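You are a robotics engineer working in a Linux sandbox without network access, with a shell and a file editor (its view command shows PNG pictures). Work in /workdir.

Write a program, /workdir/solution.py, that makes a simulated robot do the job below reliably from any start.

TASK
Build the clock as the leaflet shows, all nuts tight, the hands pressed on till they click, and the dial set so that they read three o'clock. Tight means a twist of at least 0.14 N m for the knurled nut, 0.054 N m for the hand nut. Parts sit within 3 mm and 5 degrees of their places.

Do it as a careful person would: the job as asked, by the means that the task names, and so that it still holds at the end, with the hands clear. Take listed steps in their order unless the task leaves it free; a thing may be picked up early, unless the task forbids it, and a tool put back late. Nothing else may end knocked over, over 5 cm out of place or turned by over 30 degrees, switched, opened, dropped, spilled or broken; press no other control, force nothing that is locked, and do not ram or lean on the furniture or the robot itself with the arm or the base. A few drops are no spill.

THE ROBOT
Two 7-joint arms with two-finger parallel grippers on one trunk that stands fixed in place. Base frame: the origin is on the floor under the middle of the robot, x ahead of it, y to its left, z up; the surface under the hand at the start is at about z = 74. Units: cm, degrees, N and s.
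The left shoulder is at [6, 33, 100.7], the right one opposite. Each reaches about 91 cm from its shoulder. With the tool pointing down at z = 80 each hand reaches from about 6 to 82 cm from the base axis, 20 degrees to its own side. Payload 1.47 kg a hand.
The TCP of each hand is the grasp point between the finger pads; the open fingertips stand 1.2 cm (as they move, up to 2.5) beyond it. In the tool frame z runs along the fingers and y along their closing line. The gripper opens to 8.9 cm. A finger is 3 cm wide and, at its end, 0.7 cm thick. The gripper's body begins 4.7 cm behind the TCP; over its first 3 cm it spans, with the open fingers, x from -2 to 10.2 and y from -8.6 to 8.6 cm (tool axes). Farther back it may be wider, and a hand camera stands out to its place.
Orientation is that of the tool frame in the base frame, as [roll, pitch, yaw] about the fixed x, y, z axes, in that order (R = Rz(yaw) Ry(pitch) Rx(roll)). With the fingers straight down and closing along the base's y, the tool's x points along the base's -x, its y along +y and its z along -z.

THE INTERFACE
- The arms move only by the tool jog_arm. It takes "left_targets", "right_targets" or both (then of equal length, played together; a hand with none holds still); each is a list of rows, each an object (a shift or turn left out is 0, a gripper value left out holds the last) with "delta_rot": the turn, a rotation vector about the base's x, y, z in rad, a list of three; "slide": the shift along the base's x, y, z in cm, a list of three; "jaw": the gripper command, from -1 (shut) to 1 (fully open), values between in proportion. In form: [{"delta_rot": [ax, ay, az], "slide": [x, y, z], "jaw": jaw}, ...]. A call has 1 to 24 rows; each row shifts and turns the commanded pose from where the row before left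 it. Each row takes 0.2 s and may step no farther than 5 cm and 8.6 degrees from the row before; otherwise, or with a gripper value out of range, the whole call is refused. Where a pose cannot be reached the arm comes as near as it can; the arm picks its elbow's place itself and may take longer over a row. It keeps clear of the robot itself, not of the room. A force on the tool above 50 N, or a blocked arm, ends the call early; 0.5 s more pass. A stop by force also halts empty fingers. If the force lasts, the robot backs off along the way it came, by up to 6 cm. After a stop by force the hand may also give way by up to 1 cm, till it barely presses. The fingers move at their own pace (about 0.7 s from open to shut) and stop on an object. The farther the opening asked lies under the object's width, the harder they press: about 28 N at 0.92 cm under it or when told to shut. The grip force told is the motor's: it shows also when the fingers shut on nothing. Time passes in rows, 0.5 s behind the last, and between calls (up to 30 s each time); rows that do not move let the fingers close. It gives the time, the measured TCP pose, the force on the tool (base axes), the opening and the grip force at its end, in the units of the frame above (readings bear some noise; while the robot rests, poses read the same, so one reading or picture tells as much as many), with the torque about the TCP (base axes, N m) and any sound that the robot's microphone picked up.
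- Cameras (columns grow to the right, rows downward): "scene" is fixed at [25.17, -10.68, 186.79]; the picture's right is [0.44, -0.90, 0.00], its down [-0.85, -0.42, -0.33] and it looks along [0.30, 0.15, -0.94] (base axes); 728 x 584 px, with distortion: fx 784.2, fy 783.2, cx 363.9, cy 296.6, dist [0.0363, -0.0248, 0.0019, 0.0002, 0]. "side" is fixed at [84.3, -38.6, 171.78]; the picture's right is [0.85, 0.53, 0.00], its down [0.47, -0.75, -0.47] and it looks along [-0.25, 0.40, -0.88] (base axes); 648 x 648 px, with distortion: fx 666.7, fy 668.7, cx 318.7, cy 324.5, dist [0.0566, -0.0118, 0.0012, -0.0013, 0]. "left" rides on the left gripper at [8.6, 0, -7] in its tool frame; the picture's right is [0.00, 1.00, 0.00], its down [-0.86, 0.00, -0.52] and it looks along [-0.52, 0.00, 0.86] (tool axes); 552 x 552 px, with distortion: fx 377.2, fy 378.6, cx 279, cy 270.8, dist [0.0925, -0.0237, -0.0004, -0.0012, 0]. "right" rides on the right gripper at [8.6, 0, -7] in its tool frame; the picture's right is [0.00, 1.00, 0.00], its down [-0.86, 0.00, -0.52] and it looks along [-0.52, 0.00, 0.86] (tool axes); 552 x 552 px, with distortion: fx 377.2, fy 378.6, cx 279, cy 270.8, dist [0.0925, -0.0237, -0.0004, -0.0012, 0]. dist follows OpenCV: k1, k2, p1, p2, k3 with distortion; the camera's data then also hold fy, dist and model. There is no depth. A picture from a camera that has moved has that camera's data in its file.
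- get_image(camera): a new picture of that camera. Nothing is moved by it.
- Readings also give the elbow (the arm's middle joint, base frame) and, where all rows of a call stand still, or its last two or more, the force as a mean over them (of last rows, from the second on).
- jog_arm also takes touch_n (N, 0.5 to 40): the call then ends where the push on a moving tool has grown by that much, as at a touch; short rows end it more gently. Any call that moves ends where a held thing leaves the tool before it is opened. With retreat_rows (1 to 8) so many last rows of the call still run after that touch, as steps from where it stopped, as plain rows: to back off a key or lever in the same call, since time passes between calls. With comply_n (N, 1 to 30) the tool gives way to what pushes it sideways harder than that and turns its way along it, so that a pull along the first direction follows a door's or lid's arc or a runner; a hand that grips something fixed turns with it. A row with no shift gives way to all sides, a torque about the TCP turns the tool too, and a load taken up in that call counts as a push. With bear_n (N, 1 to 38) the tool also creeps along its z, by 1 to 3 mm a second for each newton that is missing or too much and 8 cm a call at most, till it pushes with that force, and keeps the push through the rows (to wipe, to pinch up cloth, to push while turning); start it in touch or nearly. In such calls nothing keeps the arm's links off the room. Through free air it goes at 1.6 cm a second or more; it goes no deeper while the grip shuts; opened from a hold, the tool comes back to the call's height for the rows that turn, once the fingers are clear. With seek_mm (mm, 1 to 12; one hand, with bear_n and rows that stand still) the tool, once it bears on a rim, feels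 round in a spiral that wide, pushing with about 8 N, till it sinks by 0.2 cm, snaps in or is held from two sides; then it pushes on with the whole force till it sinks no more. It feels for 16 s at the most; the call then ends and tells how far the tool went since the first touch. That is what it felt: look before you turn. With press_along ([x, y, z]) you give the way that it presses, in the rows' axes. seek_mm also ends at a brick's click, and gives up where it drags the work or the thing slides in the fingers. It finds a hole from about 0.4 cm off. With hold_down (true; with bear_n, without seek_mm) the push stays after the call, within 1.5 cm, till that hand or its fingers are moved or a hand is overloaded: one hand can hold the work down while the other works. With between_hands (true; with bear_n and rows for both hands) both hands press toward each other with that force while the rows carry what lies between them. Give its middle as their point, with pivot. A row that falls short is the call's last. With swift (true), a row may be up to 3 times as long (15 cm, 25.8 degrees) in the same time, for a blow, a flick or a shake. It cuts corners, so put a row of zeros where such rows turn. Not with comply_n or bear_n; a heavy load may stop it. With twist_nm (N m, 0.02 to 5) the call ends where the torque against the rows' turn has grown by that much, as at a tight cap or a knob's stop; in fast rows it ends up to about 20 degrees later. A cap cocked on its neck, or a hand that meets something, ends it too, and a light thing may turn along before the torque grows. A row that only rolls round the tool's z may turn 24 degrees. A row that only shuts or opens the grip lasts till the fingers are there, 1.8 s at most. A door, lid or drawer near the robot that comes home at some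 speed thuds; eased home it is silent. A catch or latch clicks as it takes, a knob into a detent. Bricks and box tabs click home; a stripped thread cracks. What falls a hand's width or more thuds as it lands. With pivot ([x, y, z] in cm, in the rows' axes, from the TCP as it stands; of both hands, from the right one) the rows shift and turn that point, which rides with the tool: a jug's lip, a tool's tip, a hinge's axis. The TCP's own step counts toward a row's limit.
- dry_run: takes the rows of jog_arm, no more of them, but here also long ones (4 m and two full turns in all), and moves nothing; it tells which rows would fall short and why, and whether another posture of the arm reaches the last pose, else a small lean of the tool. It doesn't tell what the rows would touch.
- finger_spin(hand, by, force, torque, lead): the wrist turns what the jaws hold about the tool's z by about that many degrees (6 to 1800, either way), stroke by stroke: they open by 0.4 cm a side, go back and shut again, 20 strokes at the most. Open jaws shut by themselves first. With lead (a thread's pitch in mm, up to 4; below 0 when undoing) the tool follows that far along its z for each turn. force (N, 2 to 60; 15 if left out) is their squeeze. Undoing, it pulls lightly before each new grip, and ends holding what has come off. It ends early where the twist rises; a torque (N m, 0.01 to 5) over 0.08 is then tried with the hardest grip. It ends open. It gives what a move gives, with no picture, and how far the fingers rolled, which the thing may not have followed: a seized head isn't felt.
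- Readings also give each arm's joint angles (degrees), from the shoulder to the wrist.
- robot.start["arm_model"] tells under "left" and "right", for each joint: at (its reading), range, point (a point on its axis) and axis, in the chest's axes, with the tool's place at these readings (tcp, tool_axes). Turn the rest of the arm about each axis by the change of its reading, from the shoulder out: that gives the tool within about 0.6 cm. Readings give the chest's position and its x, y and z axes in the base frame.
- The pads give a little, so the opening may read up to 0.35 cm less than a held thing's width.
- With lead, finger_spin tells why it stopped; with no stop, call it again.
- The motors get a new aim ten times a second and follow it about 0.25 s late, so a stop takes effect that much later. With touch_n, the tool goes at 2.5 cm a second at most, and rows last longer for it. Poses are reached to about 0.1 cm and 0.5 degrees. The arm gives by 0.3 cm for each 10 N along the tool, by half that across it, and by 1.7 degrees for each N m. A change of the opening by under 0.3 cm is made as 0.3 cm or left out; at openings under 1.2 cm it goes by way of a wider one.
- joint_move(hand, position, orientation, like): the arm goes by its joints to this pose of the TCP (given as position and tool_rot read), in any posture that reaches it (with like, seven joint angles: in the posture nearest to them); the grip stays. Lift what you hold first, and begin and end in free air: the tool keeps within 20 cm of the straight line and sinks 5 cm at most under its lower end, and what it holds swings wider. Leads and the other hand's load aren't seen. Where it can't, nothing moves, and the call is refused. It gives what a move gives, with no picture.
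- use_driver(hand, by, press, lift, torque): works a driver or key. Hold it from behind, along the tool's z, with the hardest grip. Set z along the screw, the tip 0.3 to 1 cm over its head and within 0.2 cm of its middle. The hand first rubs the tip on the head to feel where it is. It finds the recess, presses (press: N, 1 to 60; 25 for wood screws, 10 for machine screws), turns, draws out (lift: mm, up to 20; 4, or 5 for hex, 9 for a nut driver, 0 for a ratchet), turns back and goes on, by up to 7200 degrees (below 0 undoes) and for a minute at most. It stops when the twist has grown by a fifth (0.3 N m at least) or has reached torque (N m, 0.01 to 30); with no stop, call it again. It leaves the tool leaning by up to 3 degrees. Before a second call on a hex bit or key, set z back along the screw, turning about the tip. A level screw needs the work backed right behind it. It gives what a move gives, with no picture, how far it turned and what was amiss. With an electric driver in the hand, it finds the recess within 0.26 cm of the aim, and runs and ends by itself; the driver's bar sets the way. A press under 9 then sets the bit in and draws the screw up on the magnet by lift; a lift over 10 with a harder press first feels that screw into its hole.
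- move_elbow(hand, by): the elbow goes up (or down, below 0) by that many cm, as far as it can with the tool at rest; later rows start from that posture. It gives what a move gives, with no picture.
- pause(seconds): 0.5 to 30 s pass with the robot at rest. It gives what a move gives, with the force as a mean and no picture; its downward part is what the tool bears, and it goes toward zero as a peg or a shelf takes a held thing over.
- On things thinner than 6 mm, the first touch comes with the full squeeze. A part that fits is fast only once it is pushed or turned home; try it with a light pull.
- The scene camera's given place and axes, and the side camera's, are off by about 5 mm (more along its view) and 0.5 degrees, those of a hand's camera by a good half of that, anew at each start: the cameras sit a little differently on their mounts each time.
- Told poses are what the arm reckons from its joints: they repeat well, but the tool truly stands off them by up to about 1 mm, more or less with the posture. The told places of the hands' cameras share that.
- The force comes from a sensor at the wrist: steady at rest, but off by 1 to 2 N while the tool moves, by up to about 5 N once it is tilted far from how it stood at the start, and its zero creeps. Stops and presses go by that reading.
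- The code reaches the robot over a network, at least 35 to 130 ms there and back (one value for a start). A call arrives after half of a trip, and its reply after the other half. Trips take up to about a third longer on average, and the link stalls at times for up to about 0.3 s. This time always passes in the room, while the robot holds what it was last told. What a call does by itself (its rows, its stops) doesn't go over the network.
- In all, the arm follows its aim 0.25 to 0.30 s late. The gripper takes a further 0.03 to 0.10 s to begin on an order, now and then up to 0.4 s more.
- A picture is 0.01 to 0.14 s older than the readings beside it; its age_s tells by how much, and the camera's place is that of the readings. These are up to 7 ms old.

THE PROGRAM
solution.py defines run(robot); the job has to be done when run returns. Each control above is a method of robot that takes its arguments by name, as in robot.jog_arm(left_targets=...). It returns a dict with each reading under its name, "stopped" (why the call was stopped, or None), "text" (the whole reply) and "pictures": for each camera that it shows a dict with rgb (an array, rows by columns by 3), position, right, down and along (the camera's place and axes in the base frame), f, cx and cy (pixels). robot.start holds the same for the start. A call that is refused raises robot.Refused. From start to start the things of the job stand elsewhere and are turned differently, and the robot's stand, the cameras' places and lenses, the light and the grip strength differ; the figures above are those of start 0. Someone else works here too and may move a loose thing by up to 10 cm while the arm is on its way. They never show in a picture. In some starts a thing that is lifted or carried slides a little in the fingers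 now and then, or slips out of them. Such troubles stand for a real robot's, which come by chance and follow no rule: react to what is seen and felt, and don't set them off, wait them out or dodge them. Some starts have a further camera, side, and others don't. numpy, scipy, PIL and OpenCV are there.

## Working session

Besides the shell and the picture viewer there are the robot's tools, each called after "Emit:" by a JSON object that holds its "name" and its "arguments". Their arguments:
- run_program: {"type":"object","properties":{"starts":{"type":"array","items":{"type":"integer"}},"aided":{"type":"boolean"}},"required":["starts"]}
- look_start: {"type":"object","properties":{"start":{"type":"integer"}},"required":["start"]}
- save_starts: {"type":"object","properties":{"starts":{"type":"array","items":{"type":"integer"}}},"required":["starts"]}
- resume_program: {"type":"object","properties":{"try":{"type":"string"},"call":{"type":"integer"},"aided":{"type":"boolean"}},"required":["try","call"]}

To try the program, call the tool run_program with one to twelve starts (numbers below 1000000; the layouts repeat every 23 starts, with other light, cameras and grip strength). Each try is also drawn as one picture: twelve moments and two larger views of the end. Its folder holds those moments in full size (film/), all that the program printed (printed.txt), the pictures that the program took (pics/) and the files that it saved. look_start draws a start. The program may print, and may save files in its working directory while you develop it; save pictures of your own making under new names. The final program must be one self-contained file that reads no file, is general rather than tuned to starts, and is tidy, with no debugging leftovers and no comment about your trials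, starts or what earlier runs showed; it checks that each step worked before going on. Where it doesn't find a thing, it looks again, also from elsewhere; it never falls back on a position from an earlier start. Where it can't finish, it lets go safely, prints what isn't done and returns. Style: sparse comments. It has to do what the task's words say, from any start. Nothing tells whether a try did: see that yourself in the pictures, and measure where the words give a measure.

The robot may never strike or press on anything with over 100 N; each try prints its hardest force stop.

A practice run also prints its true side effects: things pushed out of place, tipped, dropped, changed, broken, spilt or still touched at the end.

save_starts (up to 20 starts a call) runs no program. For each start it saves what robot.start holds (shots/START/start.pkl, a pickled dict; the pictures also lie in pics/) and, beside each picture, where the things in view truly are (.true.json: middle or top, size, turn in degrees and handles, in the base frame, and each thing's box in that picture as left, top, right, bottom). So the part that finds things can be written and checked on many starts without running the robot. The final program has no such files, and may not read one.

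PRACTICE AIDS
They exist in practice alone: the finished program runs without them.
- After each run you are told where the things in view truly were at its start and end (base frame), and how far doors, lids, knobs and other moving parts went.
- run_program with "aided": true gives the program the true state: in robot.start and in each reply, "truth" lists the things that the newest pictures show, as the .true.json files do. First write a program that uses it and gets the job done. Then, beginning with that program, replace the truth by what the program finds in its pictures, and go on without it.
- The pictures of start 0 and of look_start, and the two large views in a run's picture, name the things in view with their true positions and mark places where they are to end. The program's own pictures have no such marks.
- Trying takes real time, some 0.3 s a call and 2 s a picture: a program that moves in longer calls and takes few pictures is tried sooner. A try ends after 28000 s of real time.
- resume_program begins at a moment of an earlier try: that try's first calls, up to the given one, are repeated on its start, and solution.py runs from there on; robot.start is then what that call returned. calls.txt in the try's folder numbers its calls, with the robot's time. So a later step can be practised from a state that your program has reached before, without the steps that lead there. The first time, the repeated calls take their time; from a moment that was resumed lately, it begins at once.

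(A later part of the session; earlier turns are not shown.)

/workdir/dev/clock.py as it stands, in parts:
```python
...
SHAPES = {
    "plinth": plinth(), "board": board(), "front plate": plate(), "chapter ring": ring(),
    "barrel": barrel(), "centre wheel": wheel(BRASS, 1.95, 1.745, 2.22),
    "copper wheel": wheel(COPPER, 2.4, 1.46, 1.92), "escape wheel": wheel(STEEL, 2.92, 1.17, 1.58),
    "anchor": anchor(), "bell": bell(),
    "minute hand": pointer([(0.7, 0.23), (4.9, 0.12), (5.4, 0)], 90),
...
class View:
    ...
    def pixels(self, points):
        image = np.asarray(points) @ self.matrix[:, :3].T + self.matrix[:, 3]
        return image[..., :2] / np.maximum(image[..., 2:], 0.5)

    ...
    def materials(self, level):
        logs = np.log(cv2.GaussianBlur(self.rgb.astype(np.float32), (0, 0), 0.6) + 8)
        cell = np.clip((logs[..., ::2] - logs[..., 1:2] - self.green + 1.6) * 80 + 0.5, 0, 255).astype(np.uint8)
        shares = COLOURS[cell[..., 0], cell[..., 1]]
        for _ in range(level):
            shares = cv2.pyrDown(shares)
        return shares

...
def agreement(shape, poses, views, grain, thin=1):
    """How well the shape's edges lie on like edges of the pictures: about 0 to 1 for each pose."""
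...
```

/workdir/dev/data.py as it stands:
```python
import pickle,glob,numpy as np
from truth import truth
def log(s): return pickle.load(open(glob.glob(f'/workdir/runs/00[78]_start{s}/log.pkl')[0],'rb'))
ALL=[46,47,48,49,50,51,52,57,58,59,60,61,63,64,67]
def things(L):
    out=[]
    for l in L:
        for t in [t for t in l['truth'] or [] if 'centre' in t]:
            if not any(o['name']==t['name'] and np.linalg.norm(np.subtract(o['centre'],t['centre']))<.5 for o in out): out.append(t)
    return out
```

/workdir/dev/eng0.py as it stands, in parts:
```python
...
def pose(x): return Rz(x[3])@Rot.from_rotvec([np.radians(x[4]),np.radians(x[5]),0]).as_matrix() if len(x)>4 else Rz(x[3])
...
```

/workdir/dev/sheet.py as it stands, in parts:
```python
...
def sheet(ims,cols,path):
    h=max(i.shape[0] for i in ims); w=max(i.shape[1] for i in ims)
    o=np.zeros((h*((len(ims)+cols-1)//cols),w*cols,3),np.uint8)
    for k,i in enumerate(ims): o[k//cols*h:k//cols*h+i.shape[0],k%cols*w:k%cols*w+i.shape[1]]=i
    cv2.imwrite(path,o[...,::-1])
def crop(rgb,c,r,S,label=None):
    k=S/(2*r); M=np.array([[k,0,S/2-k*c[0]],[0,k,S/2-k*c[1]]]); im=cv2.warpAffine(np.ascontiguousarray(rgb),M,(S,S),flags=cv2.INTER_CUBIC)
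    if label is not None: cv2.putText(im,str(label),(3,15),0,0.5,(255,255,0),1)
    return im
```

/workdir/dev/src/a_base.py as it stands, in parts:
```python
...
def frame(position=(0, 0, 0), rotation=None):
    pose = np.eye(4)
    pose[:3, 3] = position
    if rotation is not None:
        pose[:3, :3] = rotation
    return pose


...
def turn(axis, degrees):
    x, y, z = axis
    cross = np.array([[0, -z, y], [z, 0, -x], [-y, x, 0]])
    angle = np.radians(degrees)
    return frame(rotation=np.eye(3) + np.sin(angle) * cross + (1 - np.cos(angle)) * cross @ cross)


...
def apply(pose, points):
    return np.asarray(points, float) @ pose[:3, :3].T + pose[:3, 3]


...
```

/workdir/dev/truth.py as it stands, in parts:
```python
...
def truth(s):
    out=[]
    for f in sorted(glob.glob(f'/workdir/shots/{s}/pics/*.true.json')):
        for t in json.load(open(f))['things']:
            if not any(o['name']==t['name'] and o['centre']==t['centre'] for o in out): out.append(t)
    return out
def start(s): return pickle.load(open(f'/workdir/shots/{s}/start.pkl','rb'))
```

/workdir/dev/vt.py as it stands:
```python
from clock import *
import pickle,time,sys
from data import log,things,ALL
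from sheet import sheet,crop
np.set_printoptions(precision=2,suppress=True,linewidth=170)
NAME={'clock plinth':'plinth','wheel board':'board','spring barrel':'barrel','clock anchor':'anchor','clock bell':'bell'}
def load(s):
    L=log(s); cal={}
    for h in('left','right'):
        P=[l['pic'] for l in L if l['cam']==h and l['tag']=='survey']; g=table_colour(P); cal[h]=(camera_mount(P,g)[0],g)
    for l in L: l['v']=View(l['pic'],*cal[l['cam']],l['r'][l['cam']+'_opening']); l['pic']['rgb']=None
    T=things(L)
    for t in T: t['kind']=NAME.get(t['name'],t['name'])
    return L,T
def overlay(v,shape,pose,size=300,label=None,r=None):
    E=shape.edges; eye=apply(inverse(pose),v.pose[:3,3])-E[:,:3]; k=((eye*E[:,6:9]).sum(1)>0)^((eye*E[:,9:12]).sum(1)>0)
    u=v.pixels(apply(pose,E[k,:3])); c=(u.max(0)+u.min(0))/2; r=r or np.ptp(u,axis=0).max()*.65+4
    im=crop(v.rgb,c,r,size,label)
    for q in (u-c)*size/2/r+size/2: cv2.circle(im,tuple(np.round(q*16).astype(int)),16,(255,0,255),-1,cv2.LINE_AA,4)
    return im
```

```bash
cd /workdir && cat dev/lib0.py dev/x2.py dev/collect.py dev/sheet.py dev/truth.py dev/lv.py; cat solution.py | head -80; ls runs
```

```text
import numpy as np, time, json
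from scipy.spatial.transform import Rotation as Rot
np.set_printoptions(precision=2,suppress=True,linewidth=160)
def rod(a,t):
    K=np.array([[0,-a[2],a[1]],[a[2],0,-a[0]],[-a[1],a[0],0]])
    return np.eye(3)+np.sin(t)*K+(1-np.cos(t))*K@K
def Rz(d): return rod([0,0,1],np.radians(d))
def Ry(d): return rod([0,1,0],np.radians(d))
def Rx(d): return rod([1,0,0],np.radians(d))
DOWN=np.diag([1.,-1,-1])
def tool(yaw,pitch=0):
    """camera side toward azimuth yaw; pitch>0 lifts the camera"""
    return Rz(yaw)@Ry(-pitch)@DOWN
class Arm:
    def __init__(s,robot,h,st):
        s.robot=robot; s.h=h; s.st=st; start=st['model']
        m=start['arm_model'][h]; A=np.array(start['chest axes']).T; o=np.array(start['chest position'])
        s.at=np.radians(m['at']); s.lim=np.radians(m['range']); s.pt=np.array(m['point'])@A.T+o
        ax=np.array(m['axis'])@A.T; s.ax=ax/np.linalg.norm(ax,axis=1)[:,None]
        s.tcp=A@np.array(m['tcp'])+o; s.R0=A@np.array(m['tool_axes']).T
        s.sg=1 if h=='left' else -1
    def fk(s,q):
        R=np.eye(3); t=np.zeros(3); P=[];Ax=[]
        for i in range(7):
            P.append(R@s.pt[i]+t); Ax.append(R@s.ax[i])
            Ri=rod(s.ax[i],q[i]-s.at[i]); t=R@(s.pt[i]-Ri@s.pt[i])+t; R=R@Ri
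        return R@s.tcp+t,R@s.R0,np.array(P),np.array(Ax)
    def ik(s,p,R):
        az=np.arctan2(p[1]-s.pt[0][1],p[0]-s.pt[0][0])
        q=np.array([-s.sg*az,0.4,0,1.5,0,1.2,0])
        Rq=s.fk(q)[1]; x=Rq.T@R[:,0]; q[6]=-np.arctan2(x[1],x[0])
        if np.trace(s.fk(q)[1].T@R)<np.trace(s.fk(q*[1,1,1,1,1,1,-1])[1].T@R): q[6]*=-1
        for it in range(60):
            pp,Rq,P,A=s.fk(q)
            e=np.r_[(p-pp)/30,Rot.from_matrix(R@Rq.T).as_rotvec()]
            if np.abs(e).max()<1e-4: break
            J=np.vstack([np.cross(A,pp-P).T/30,A.T]); J[:,2]=0
            d=J.T@np.linalg.solve(J@J.T+1e-4*np.eye(6),e); q=q+d*min(1,0.4/np.abs(d).max())
        else: return None
        q=(q+np.pi)%(2*np.pi)-np.pi
        if (q<s.lim[:,0]+0.05).any() or (q>s.lim[:,1]-0.05).any() or q[3]<0.5: return None
        return np.degrees(q)
    @property
    def r(s): return s.st['r']
    def g(s,k): return np.array(s.r[s.h+'_'+k])
    @property
    def p(s): return s.g('position')
    @property
    def R(s): return Rot.from_euler('xyz',s.g('tool_rot'),degrees=True).as_matrix()
    def jog(s,rows,**k):
        for i in range(0,len(rows),24):
            s.st['r']=s.robot.jog_arm(**{s.h+'_targets':rows[i:i+24]},**k)
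            if s.r['stopped']: print('STOP',s.r['stopped']); break
        return s.r
    def go(s,p,R=None,jaw=None,step=3.5,still=0,**k):
        R=s.R if R is None else R
        d=np.array(p)-s.p; w=Rot.from_matrix(R@s.R.T).as_rotvec()
        n=int(max(np.linalg.norm(d)/step,np.degrees(np.linalg.norm(w))/7.5))+1
        row={'slide':list(d/n),'delta_rot':list(w/n)}
        if jaw is not None: row['jaw']=jaw
        return s.jog([row]*n+[{}]*still,**k)
    def jm(s,p,R):
        q=s.ik(np.array(p,float),R)
        if q is None: print('no ik',p); return False
        t=time.time()
        try: s.st['r']=s.robot.joint_move(hand=s.h,position=list(map(float,p)),orientation=list(Rot.from_matrix(R).as_euler('xyz',degrees=True)),like=list(q))
        except s.robot.Refused as e: print('refused',e); return False
        pass
        return True
    def jaw(s,w): return s.jog([{'jaw':float(np.clip(w/8.9*2-1,-1,1))}])
    def pic(s,cam=None,tag=''):
        r=s.robot.get_image(camera=cam or s.h)
        s.st['log'].append(dict(tag=tag,cam=cam or s.h,pic=r['pictures'][cam or s.h],r={k:v for k,v in s.r.items() if k not in('pictures','text','truth','arm_model')},truth=r.get('truth')))
        return r
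def setup(robot):
    import pickle
    st={'r':robot.start,'model':robot.start if 'arm_model' in robot.start else pickle.load(open('/workdir/shots/0/start.pkl','rb')),'log':[]}
    return Arm(robot,'left',st),Arm(robot,'right',st),st
def dump(st):
    import pickle; pickle.dump(st['log'],open('log.pkl','wb'))
from lib0 import *
def tip(w): return np.sqrt(5.5**2-(w/2-.9)**2)-3
def brief(a,tag):
    r=a.r; extra=[l for l in r['text'].split('\n') if not l.startswith(('t:','left_','right_','chest','left joints','right joints','stopped in'))]
    print(tag,'t',r['t'],a.p,'F',a.g('force'),'M',a.r[a.h+'_moment'],'w',a.g('opening'),a.g('grasp_force'),(r['stopped'] or '')[:40],extra)
def tr(a,name,cam='scene'):
    T=a.pic(cam,tag='t:'+name).get('truth') or []
    for t in T:
        if t['name']==name: print('   truth',t['name'],t['centre'],t['yaw'],t['tilt'],t['foot_top_z'])
    return T
def pick(a,P,yaw,w,wopen,pitch=0):
    R=tool(yaw,pitch); p=np.array(P)-R[:,2]*tip(w)
    a.jm([*(p-R[:,2]*3)[:2],92],R); a.go(p-R[:,2]*3,R,jaw=wopen/4.45-1); a.go(p,R,step=1)
    a.jaw(0); brief(a,'shut'); a.go(p+[0,0,3],R,step=1); a.go([*p[:2],92],R); a.pic(tag='held')
def insert(a,P,yaw,w,depth,force=4,tol=.15,seek=3):
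    R=tool(yaw); p=np.array(P)+[0,0,tip(w)]
    a.jm([*p[:2],max(93,p[2]+depth+1)],R); a.go(p+[0,0,depth+.5],R,still=2); a.pic(tag='over')
    a.go(p-[0,0,.3],R,step=.3,touch_n=3); brief(a,'touch rest %.2f'%(a.p[2]-p[2]))
    if a.p[2]-p[2]>tol and seek:
        a.jog([{}]*3,bear_n=force,seek_mm=seek); brief(a,'seek rest %s'%(a.p-p))
    a.pic(tag='in'); return p
def leave(a,w,name):
    a.jaw(w); a.go(a.p+[0,0,3],step=1); a.go([*a.p[:2],94]); a.pic(tag='left '+name)
def park(a): a.jm([38,a.sg*48,102],tool(0))
def spin(a,**k):
    a.st['r']=a.robot.finger_spin(hand=a.h,**k); brief(a,'spin')
import sys; sys.path.insert(0,'/workdir/dev')
from lib0 import *
def run(robot):
    t0=time.time()
    L,R,st=setup(robot); T=robot.start['truth']
    Rs=tool(0,31); off=Rs@[8.6,0,-7]
    R.jm(np.array([42,-48,110])-off,Rs); L.jm(np.array([42,10,110])-off,Rs)
    for d in (None,[0,19,0],[0,19,0],[28,0,0],[0,-19,0],[0,-19,0]):
        if d:
            n=int(np.linalg.norm(d)/4.9)+1; rows=[{'slide':list(np.array(d)/n)}]*n
            st['r']=robot.jog_arm(left_targets=rows,right_targets=rows)
        L.pic(tag='survey'); R.pic(tag='survey')
    print('survey',time.time()-t0,st['r']['t'])
    def view(a,P,yaw,pitch,dist,tag):
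        Rt=tool(yaw,pitch); d=Rt@np.array([-0.56,0,0.83]); p=np.array(P)-d*dist-Rt@[8.6,0,-7]
        hi=p.copy(); hi[2]=max(p[2],93)
        if a.ik(p,Rt) is None or a.ik(hi,Rt) is None: return False
        if a.p[2]<92: a.go([*a.p[:2],93],step=4.8)
        if not a.jm(hi,Rt): return False
        if p[2]<93: a.go(p,Rt)
        a.pic(tag=tag); return True
    pl=[t for t in T if t['name']=='clock plinth'][0]['centre']
    for a,sg in ((L,1),(R,-1)):
        az=np.degrees(np.arctan2(pl[1]-33*sg,pl[0]-6))
        for yaw in (-160,-80,40,160): view(a,[pl[0],pl[1],78],az+yaw,0,24,'cal') or view(a,[pl[0],pl[1],78],az+yaw/4,20,24,'cal')
        a.jaw(2); a.pic(tag='cal2'); a.jaw(8.9)
        for t in T:
            c=t['centre']
            if c[1]*sg>0 and t['name'] not in('clock plinth','wheel board','plate rest','ring rest','chapter ring') and (t['tilt']>0 or t['name'] in('clock bell','hour hand') or t['foot_top_z'][0]>74.5):
                az=np.degrees(np.arctan2(c[1]-33*sg,c[0]-6)); dist=23 if t['size'][0]>10 else 19
                view(a,c,az,33,dist,t['name']) or view(a,c,az,50,dist,t['name'])
                view(a,c,az+sg*110,0,dist,t['name']) or view(a,c,az+sg*170,-20,dist+2,t['name']) or view(a,c,az-sg*20,50,dist+3,t['name'])
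        a.go([*a.p[:2],max(a.p[2],95)],step=4.8)
        if sg==1: a.jm([38,48,102],tool(0))
    print('all',time.time()-t0,st['r']['t'],time.ctime(t0),time.ctime())
    dump(st)
import pickle,cv2,numpy as np
from cam import Cam
def sheet(ims,cols,path):
    h=max(i.shape[0] for i in ims); w=max(i.shape[1] for i in ims)
    o=np.zeros((h*((len(ims)+cols-1)//cols),w*cols,3),np.uint8)
    for k,i in enumerate(ims): o[k//cols*h:k//cols*h+i.shape[0],k%cols*w:k%cols*w+i.shape[1]]=i
    cv2.imwrite(path,o[...,::-1])
def crop(rgb,c,r,S,label=None):
    k=S/(2*r); M=np.array([[k,0,S/2-k*c[0]],[0,k,S/2-k*c[1]]]); im=cv2.warpAffine(np.ascontiguousarray(rgb),M,(S,S),flags=cv2.INTER_CUBIC)
    if label is not None: cv2.putText(im,str(label),(3,15),0,0.5,(255,255,0),1)
    return im
import json,glob,pickle
def truth(s):
    out=[]
    for f in sorted(glob.glob(f'/workdir/shots/{s}/pics/*.true.json')):
        for t in json.load(open(f))['things']:
            if not any(o['name']==t['name'] and o['centre']==t['centre'] for o in out): out.append(t)
    return out
def start(s): return pickle.load(open(f'/workdir/shots/{s}/start.pkl','rb'))
import sys,pickle,glob,cv2; sys.path.insert(0,'/workdir/dev')
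from sheet import *
L=pickle.load(open(glob.glob(f'/workdir/runs/{sys.argv[1]}*/log.pkl')[0],'rb'))
L=[l for l in L if l['cam'] in('left','right')]
if len(sys.argv)>2: L=eval('L['+sys.argv[2]+']')
sheet([crop(l['pic']['rgb'],(276,340),170,400,l['tag']) for l in L],4,'/workdir/view/a.png')
import sys; sys.path.insert(0,'/workdir/dev')
from x2 import *
def run(robot):
    L,R,st=setup(robot)
    def PL(x,y,z): return np.array([56.1,1.0,74])+Rz(-94)@[x,y,z]
    def ins(a,P,yaw,w,depth):
        Rt=tool(yaw); p=np.array(P)+[0,0,tip(w)]
        a.jm([*p[:2],max(93,p[2]+depth+1)],Rt); a.go(p+[0,0,depth+.3],Rt,still=2)
        for i in range(3):
            a.jog([{}]*8,bear_n=4,comply_n=2); brief(a,'bear %s %s'%(a.p-p,np.degrees(Rot.from_matrix(a.R@Rt.T).as_rotvec())))
            if a.p[2]-p[2]<.3: break
    def press(a,name,top):
        a.jaw(2.2); a.go([*a.p[:2],top+2.5+.35],step=1); a.jaw(.75); brief(a,'narrow')
        for f in (8,16,24,32,38):
            a.jog([{}]*5,bear_n=f); brief(a,'bear %d'%f)
            if 'snap' in a.r['text']: print({k:v for k,v in a.r.items() if k not in('text','pictures','truth') and not k.startswith(('left','right','chest'))}); break
        a.pic(tag='pressed'); a.go(a.p+[0,0,3],step=1); tr(a,name,a.h); a.go([*a.p[:2],94])
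    def twist(a,n,d):
        a.jaw(0); a.jog([{}]*2); o=[a.r[a.h+'_moment'][2]]
        for i in range(n):
            a.jog([{'delta_rot':[0,0,-np.radians(d)]}]); o.append(a.r[a.h+'_moment'][2])
            if 'heard' in a.r['text']: o.append([l for l in a.r['text'].split('\n') if 'heard' in l])
        print('twist',o); a.jaw(3.5)
    try:
        pick(L,np.array([34.8,23.7,74.25])-Rz(-57)@[1.53,0,0],-57,1.46,3.5)
        ins(L,PL(0,-1.5,8.5+.25),-94,1.46,3.0); press(L,'hour hand',83.7)
        pick(L,np.array([75.1,30.3,74.25])-Rz(68)@[0,2.4,0],68+90-180,1.46,3.5)
        ins(L,PL(0,-1.5,9.5+.25),-94+90-180,1.46,2.0); press(L,'minute hand',84.7); park(L)
        pick(R,[44.1,-14.9,74.25],20,1.7,3.5)
        insert(R,PL(0,-1.5,10.5+.25),20,1.7,1.3)
        for i in range(4):
            spin(R,by=1800,lead=.8,torque=0.079); tr(R,'hand nut','right');
            if 'stopped:' in R.r['text']: break
        tr(R,'minute hand','right'); twist(R,16,4); tr(R,'hand nut','right'); tr(R,'minute hand','right')
        leave(R,3,'nut')
        R.jm([53.95,-6.65,92],tool(0)); R.go([53.95,-6.65,83.85],jaw=-.2); twist(R,20,4); tr(R,'knurled nut','right'); tr(R,'clock plinth')
    finally: dump(st)
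003_start13
004_start29
005_start20
006_start20
007_start57
007_start59
007_start60
008_start46
008_start47
008_start48
008_start49
008_start50
008_start51
008_start52
008_start58
008_start61
008_start63
008_start64
008_start67
009_start58
010_start58
011_start58
012_start58
```

View /workdir/start0/pics/000_scene.png

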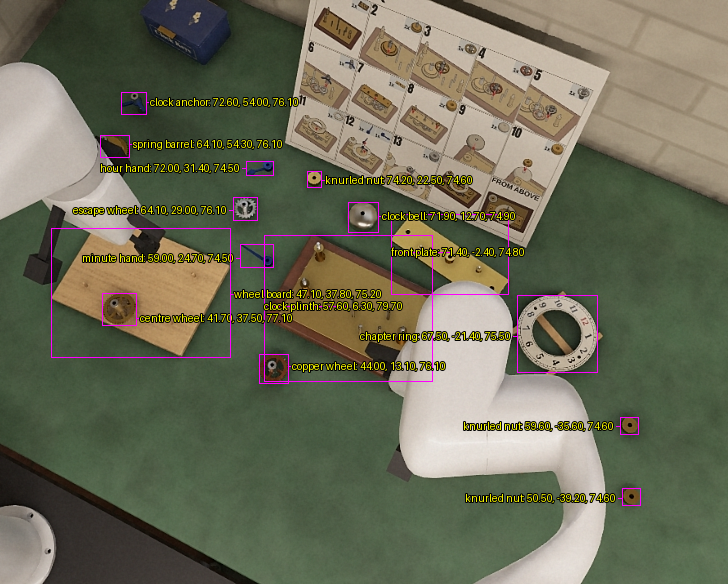

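```bash
cd /workdir/dev && export OMP_NUM_THREADS=1 && cat > t2.py <<'E'
from vt import *
s=int(sys.argv[1])
L,T=load(s); V=[l['v'] for l in L if l['tag']=='survey']
t=[t for t in T if t['kind']=='plinth'][0]; print(t)
print([t for t in T if t['kind']=='board'])
P=frame([*t['centre'][:2],74])@turn(Z,t['yaw']); sh=SHAPES['plinth']
for g in(.7,.4,.2,.1): print(g,agreement(sh,P[None],V,g))
d=[np.linalg.norm(v.pose[:2,3]-P[:2,3]) for v in V]; ims=[]
for i in np.argsort(d)[:3]:
    v=V[i]; ims.append(overlay(v,sh,P,500))
    pal=np.array([[0,160,0],[200,200,200],[230,180,120],[255,220,0],[120,30,20],[255,110,30],[0,0,255]])
    ims.append(cv2.resize((v.materials(0)/255@pal).astype(np.uint8),(500,500)))
sheet(ims[::2]+ims[1::2],3,'/workdir/view/a.png')
E
python t2.py 61
```

```text
{'name': 'clock plinth', 'centre': [52.5, -16.3, 79.7], 'size': [24.0, 15.0, 11.5], 'yaw': 1.0, 'tilt': 0, 'foot_top_z': [74.0, 85.5], 'kind': 'plinth'}
[{'name': 'wheel board', 'centre': [51.5, 18.2, 75.2], 'size': [22.0, 15.6, 2.4], 'yaw': -104.0, 'tilt': 0, 'foot_top_z': [74.0, 76.4], 'kind': 'board'}]
0.7 [0.64]
0.4 [0.66]
0.2 [0.62]
0.1 [0.41]
```

View /workdir/view/a.png

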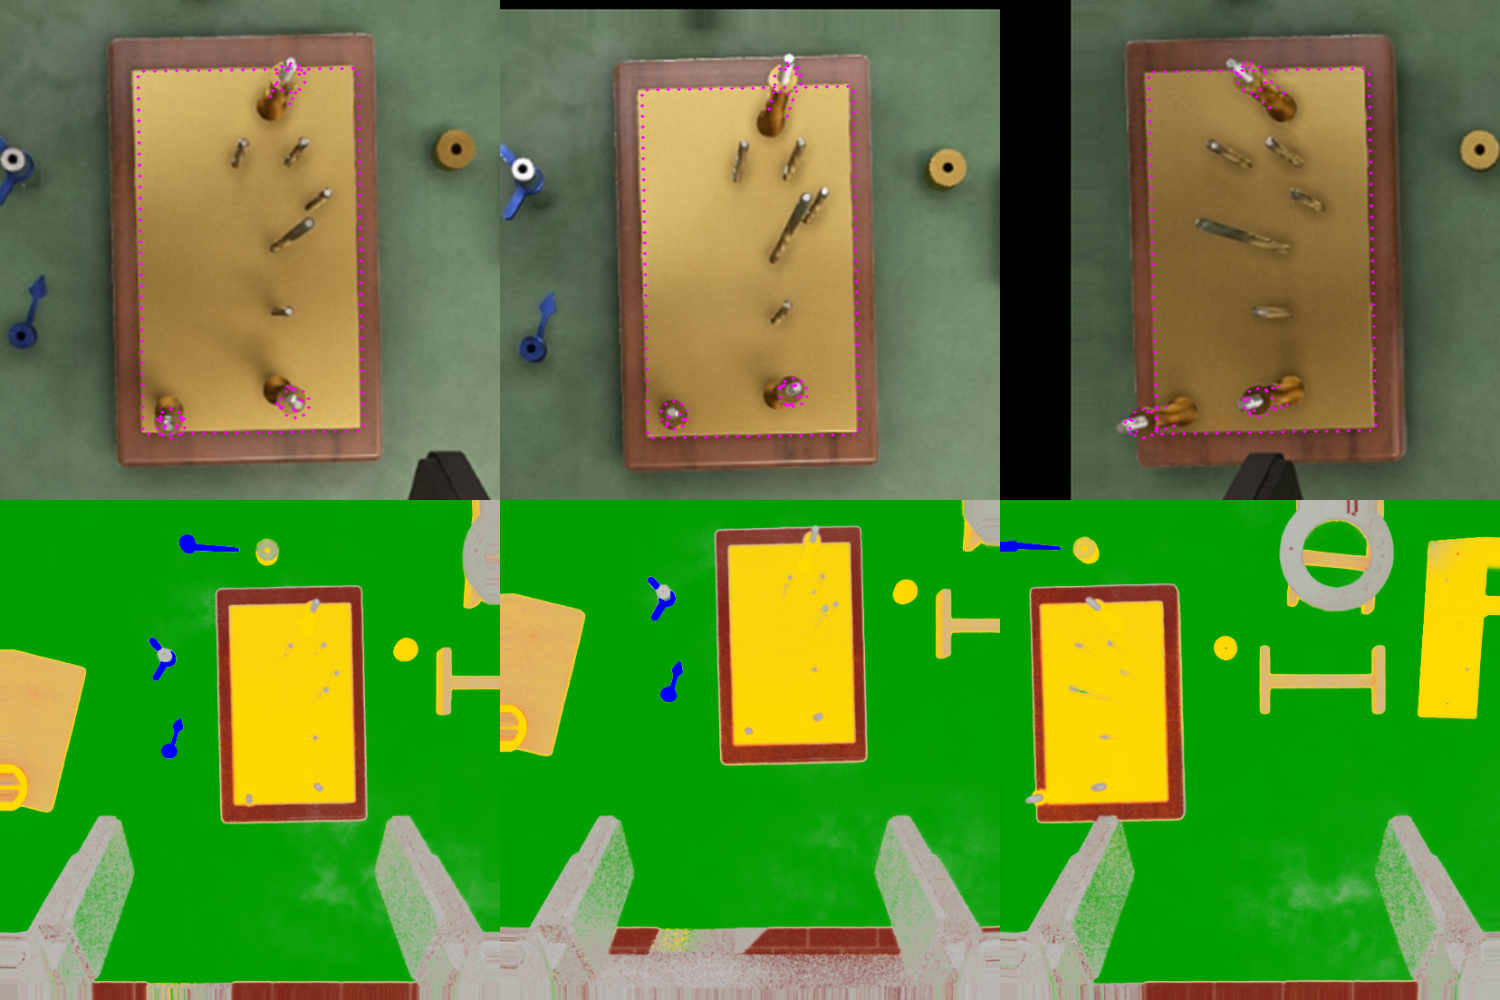

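```bash
cd /workdir/dev && export OMP_NUM_THREADS=1 && cat > t3.py <<'E'
from vt import *
import truth as TR
st=TR.start(0); m=st['arm_model']['left']
for k in m: print(k,np.array(m[k]).round(2).tolist())
print(sorted({t['foot_top_z'][0] for s in range(40) for t in TR.truth(s) if t['name']=='clock plinth'}))
def ortho(V,pose,half,z,px=20):
    n=int(2*half*px); g=(np.arange(n)+.5)/px-half; P=np.c_[np.tile(g,n),np.repeat(-g,n),np.full(n*n,z)]
    v=min(V,key=lambda v:np.linalg.norm(v.pose[:2,3]+[3,0]-pose[:2,3])); u=v.pixels(apply(pose,P)).astype(np.float32).reshape(n,n,2)
    return cv2.remap(v.rgb,u[...,0],u[...,1],cv2.INTER_CUBIC)
ims=[]
for s in (59,60):
    L,T=load(s); V=[l['v'] for l in L if l['tag']=='survey']
    t=[t for t in T if t['kind']=='board'][0]; ims.append(ortho(V,frame([*t['centre'][:2],74])@turn(Z,t['yaw']),12.5,1.0,16))
    t=[t for t in T if t['kind']=='chapter ring'][0]; ims.append(ortho(V,frame([*t['centre'][:2],75.4])@turn(Z,t['yaw']),8,.3,25))
    for l in L:
        if l['tag']=='clock anchor':
            t=[t for t in T if t['kind']=='anchor'][0]; ims.append(crop(l['v'].rgb,l['v'].pixels(t['centre']),80,400,'%d %s'%(s,t['tilt'])))
sheet(ims,4,'/workdir/view/a.png')
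E
python t3.py
```

```text
at [67.05, -28.67, -55.9, 123.64, -24.35, 74.86, -158.51]
range [[-175.0, 175.0], [-116.0, 118.0], [-175.0, 175.0], [-3.0, 181.0], [-175.0, 175.0], [-95.0, 178.0], [-175.0, 175.0]]
point [[6.0, 33.0, 0.0], [6.0, 33.0, 0.0], [0.52, 45.95, 25.71], [5.53, 45.26, 27.12], [39.18, 35.46, 24.96], [39.18, 35.46, 24.96], [46.25, 32.69, 15.25]]
axis [[0.0, 0.0, -1.0], [0.92, 0.39, 0.0], [0.19, -0.44, -0.88], [0.23, 0.89, -0.4], [-0.9, 0.35, 0.26], [0.37, 0.93, 0.0], [0.0, -0.0, 1.0]]Traceback (most recent call last):
  File "/workdir/dev/t3.py", line 4, in <module>
    for k in m: print(k,np.array(m[k]).round(2).tolist())
                        ~~~~~~~~~~~~~~~~~~~~^^^
numpy._core._exceptions._UFuncOutputCastingError: Cannot cast ufunc 'multiply' output from dtype('float64') to dtype('bool') with casting rule 'same_kind'
```

View /workdir/view/a.png

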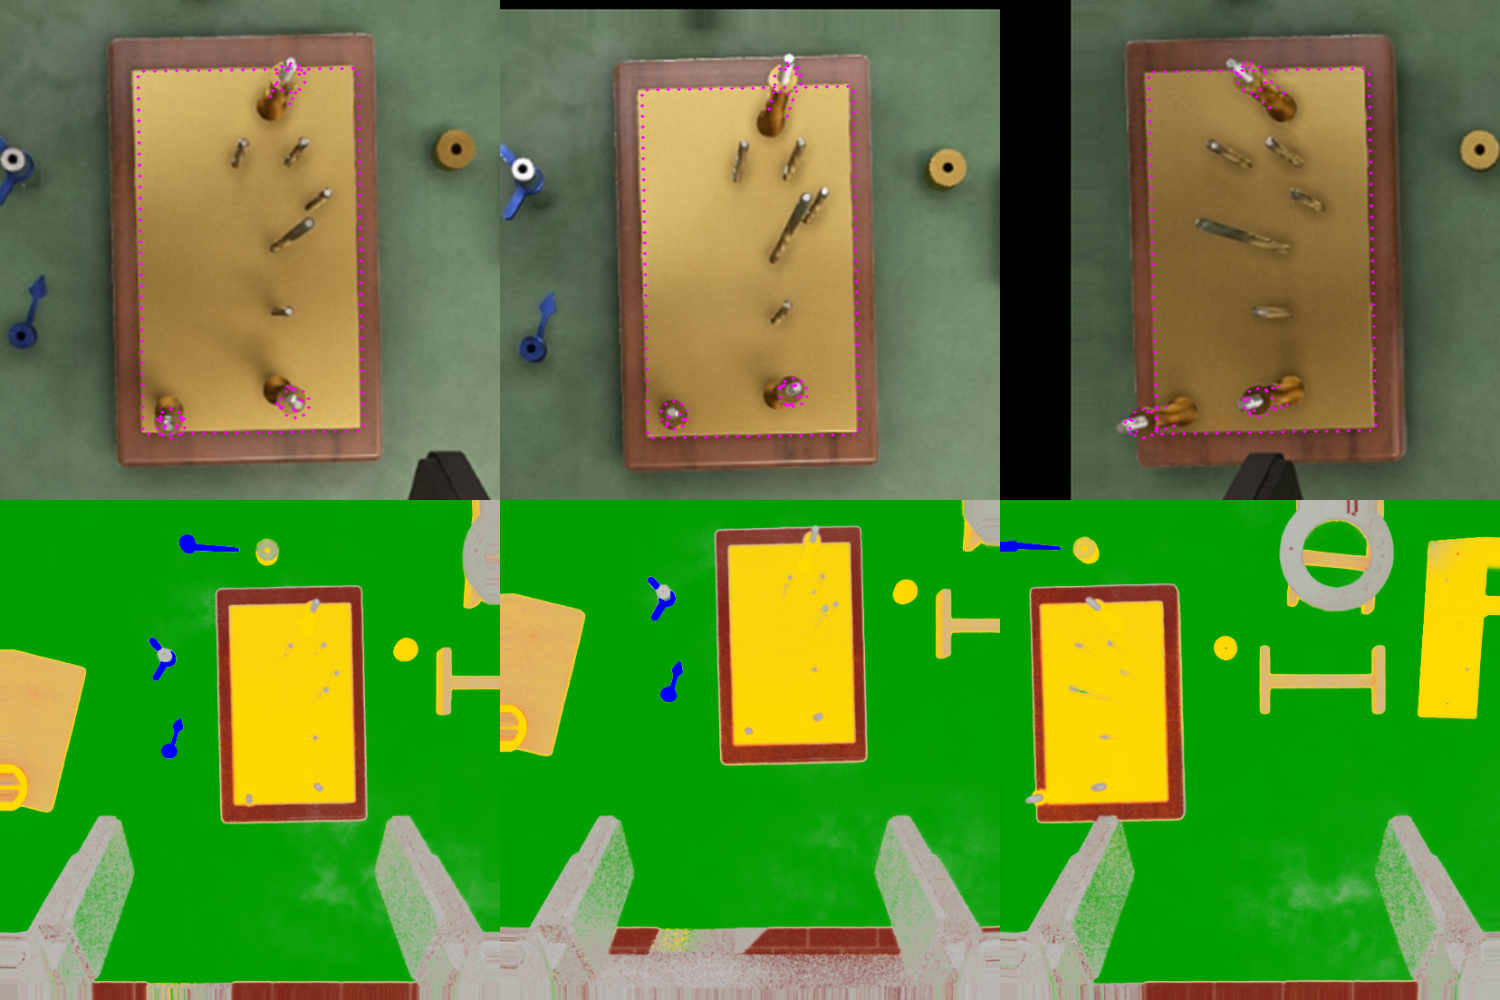

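```bash
cd /workdir/dev && export OMP_NUM_THREADS=1 && sed -i 's/^for k in m: print.*/print({k:m[k] for k in m if k not in("at","range","point","axis")})/' t3.py && python t3.py
```

```text
{'slides': [False, False, False, False, False, False, False], 'tcp': [46.24, 32.71, 0.27], 'tool_axes': [[-1.0, -0.0005, 0.0005], [-0.0005, 1.0, 0.001], [-0.0005, 0.001, -1.0]]}
[74.0]
```

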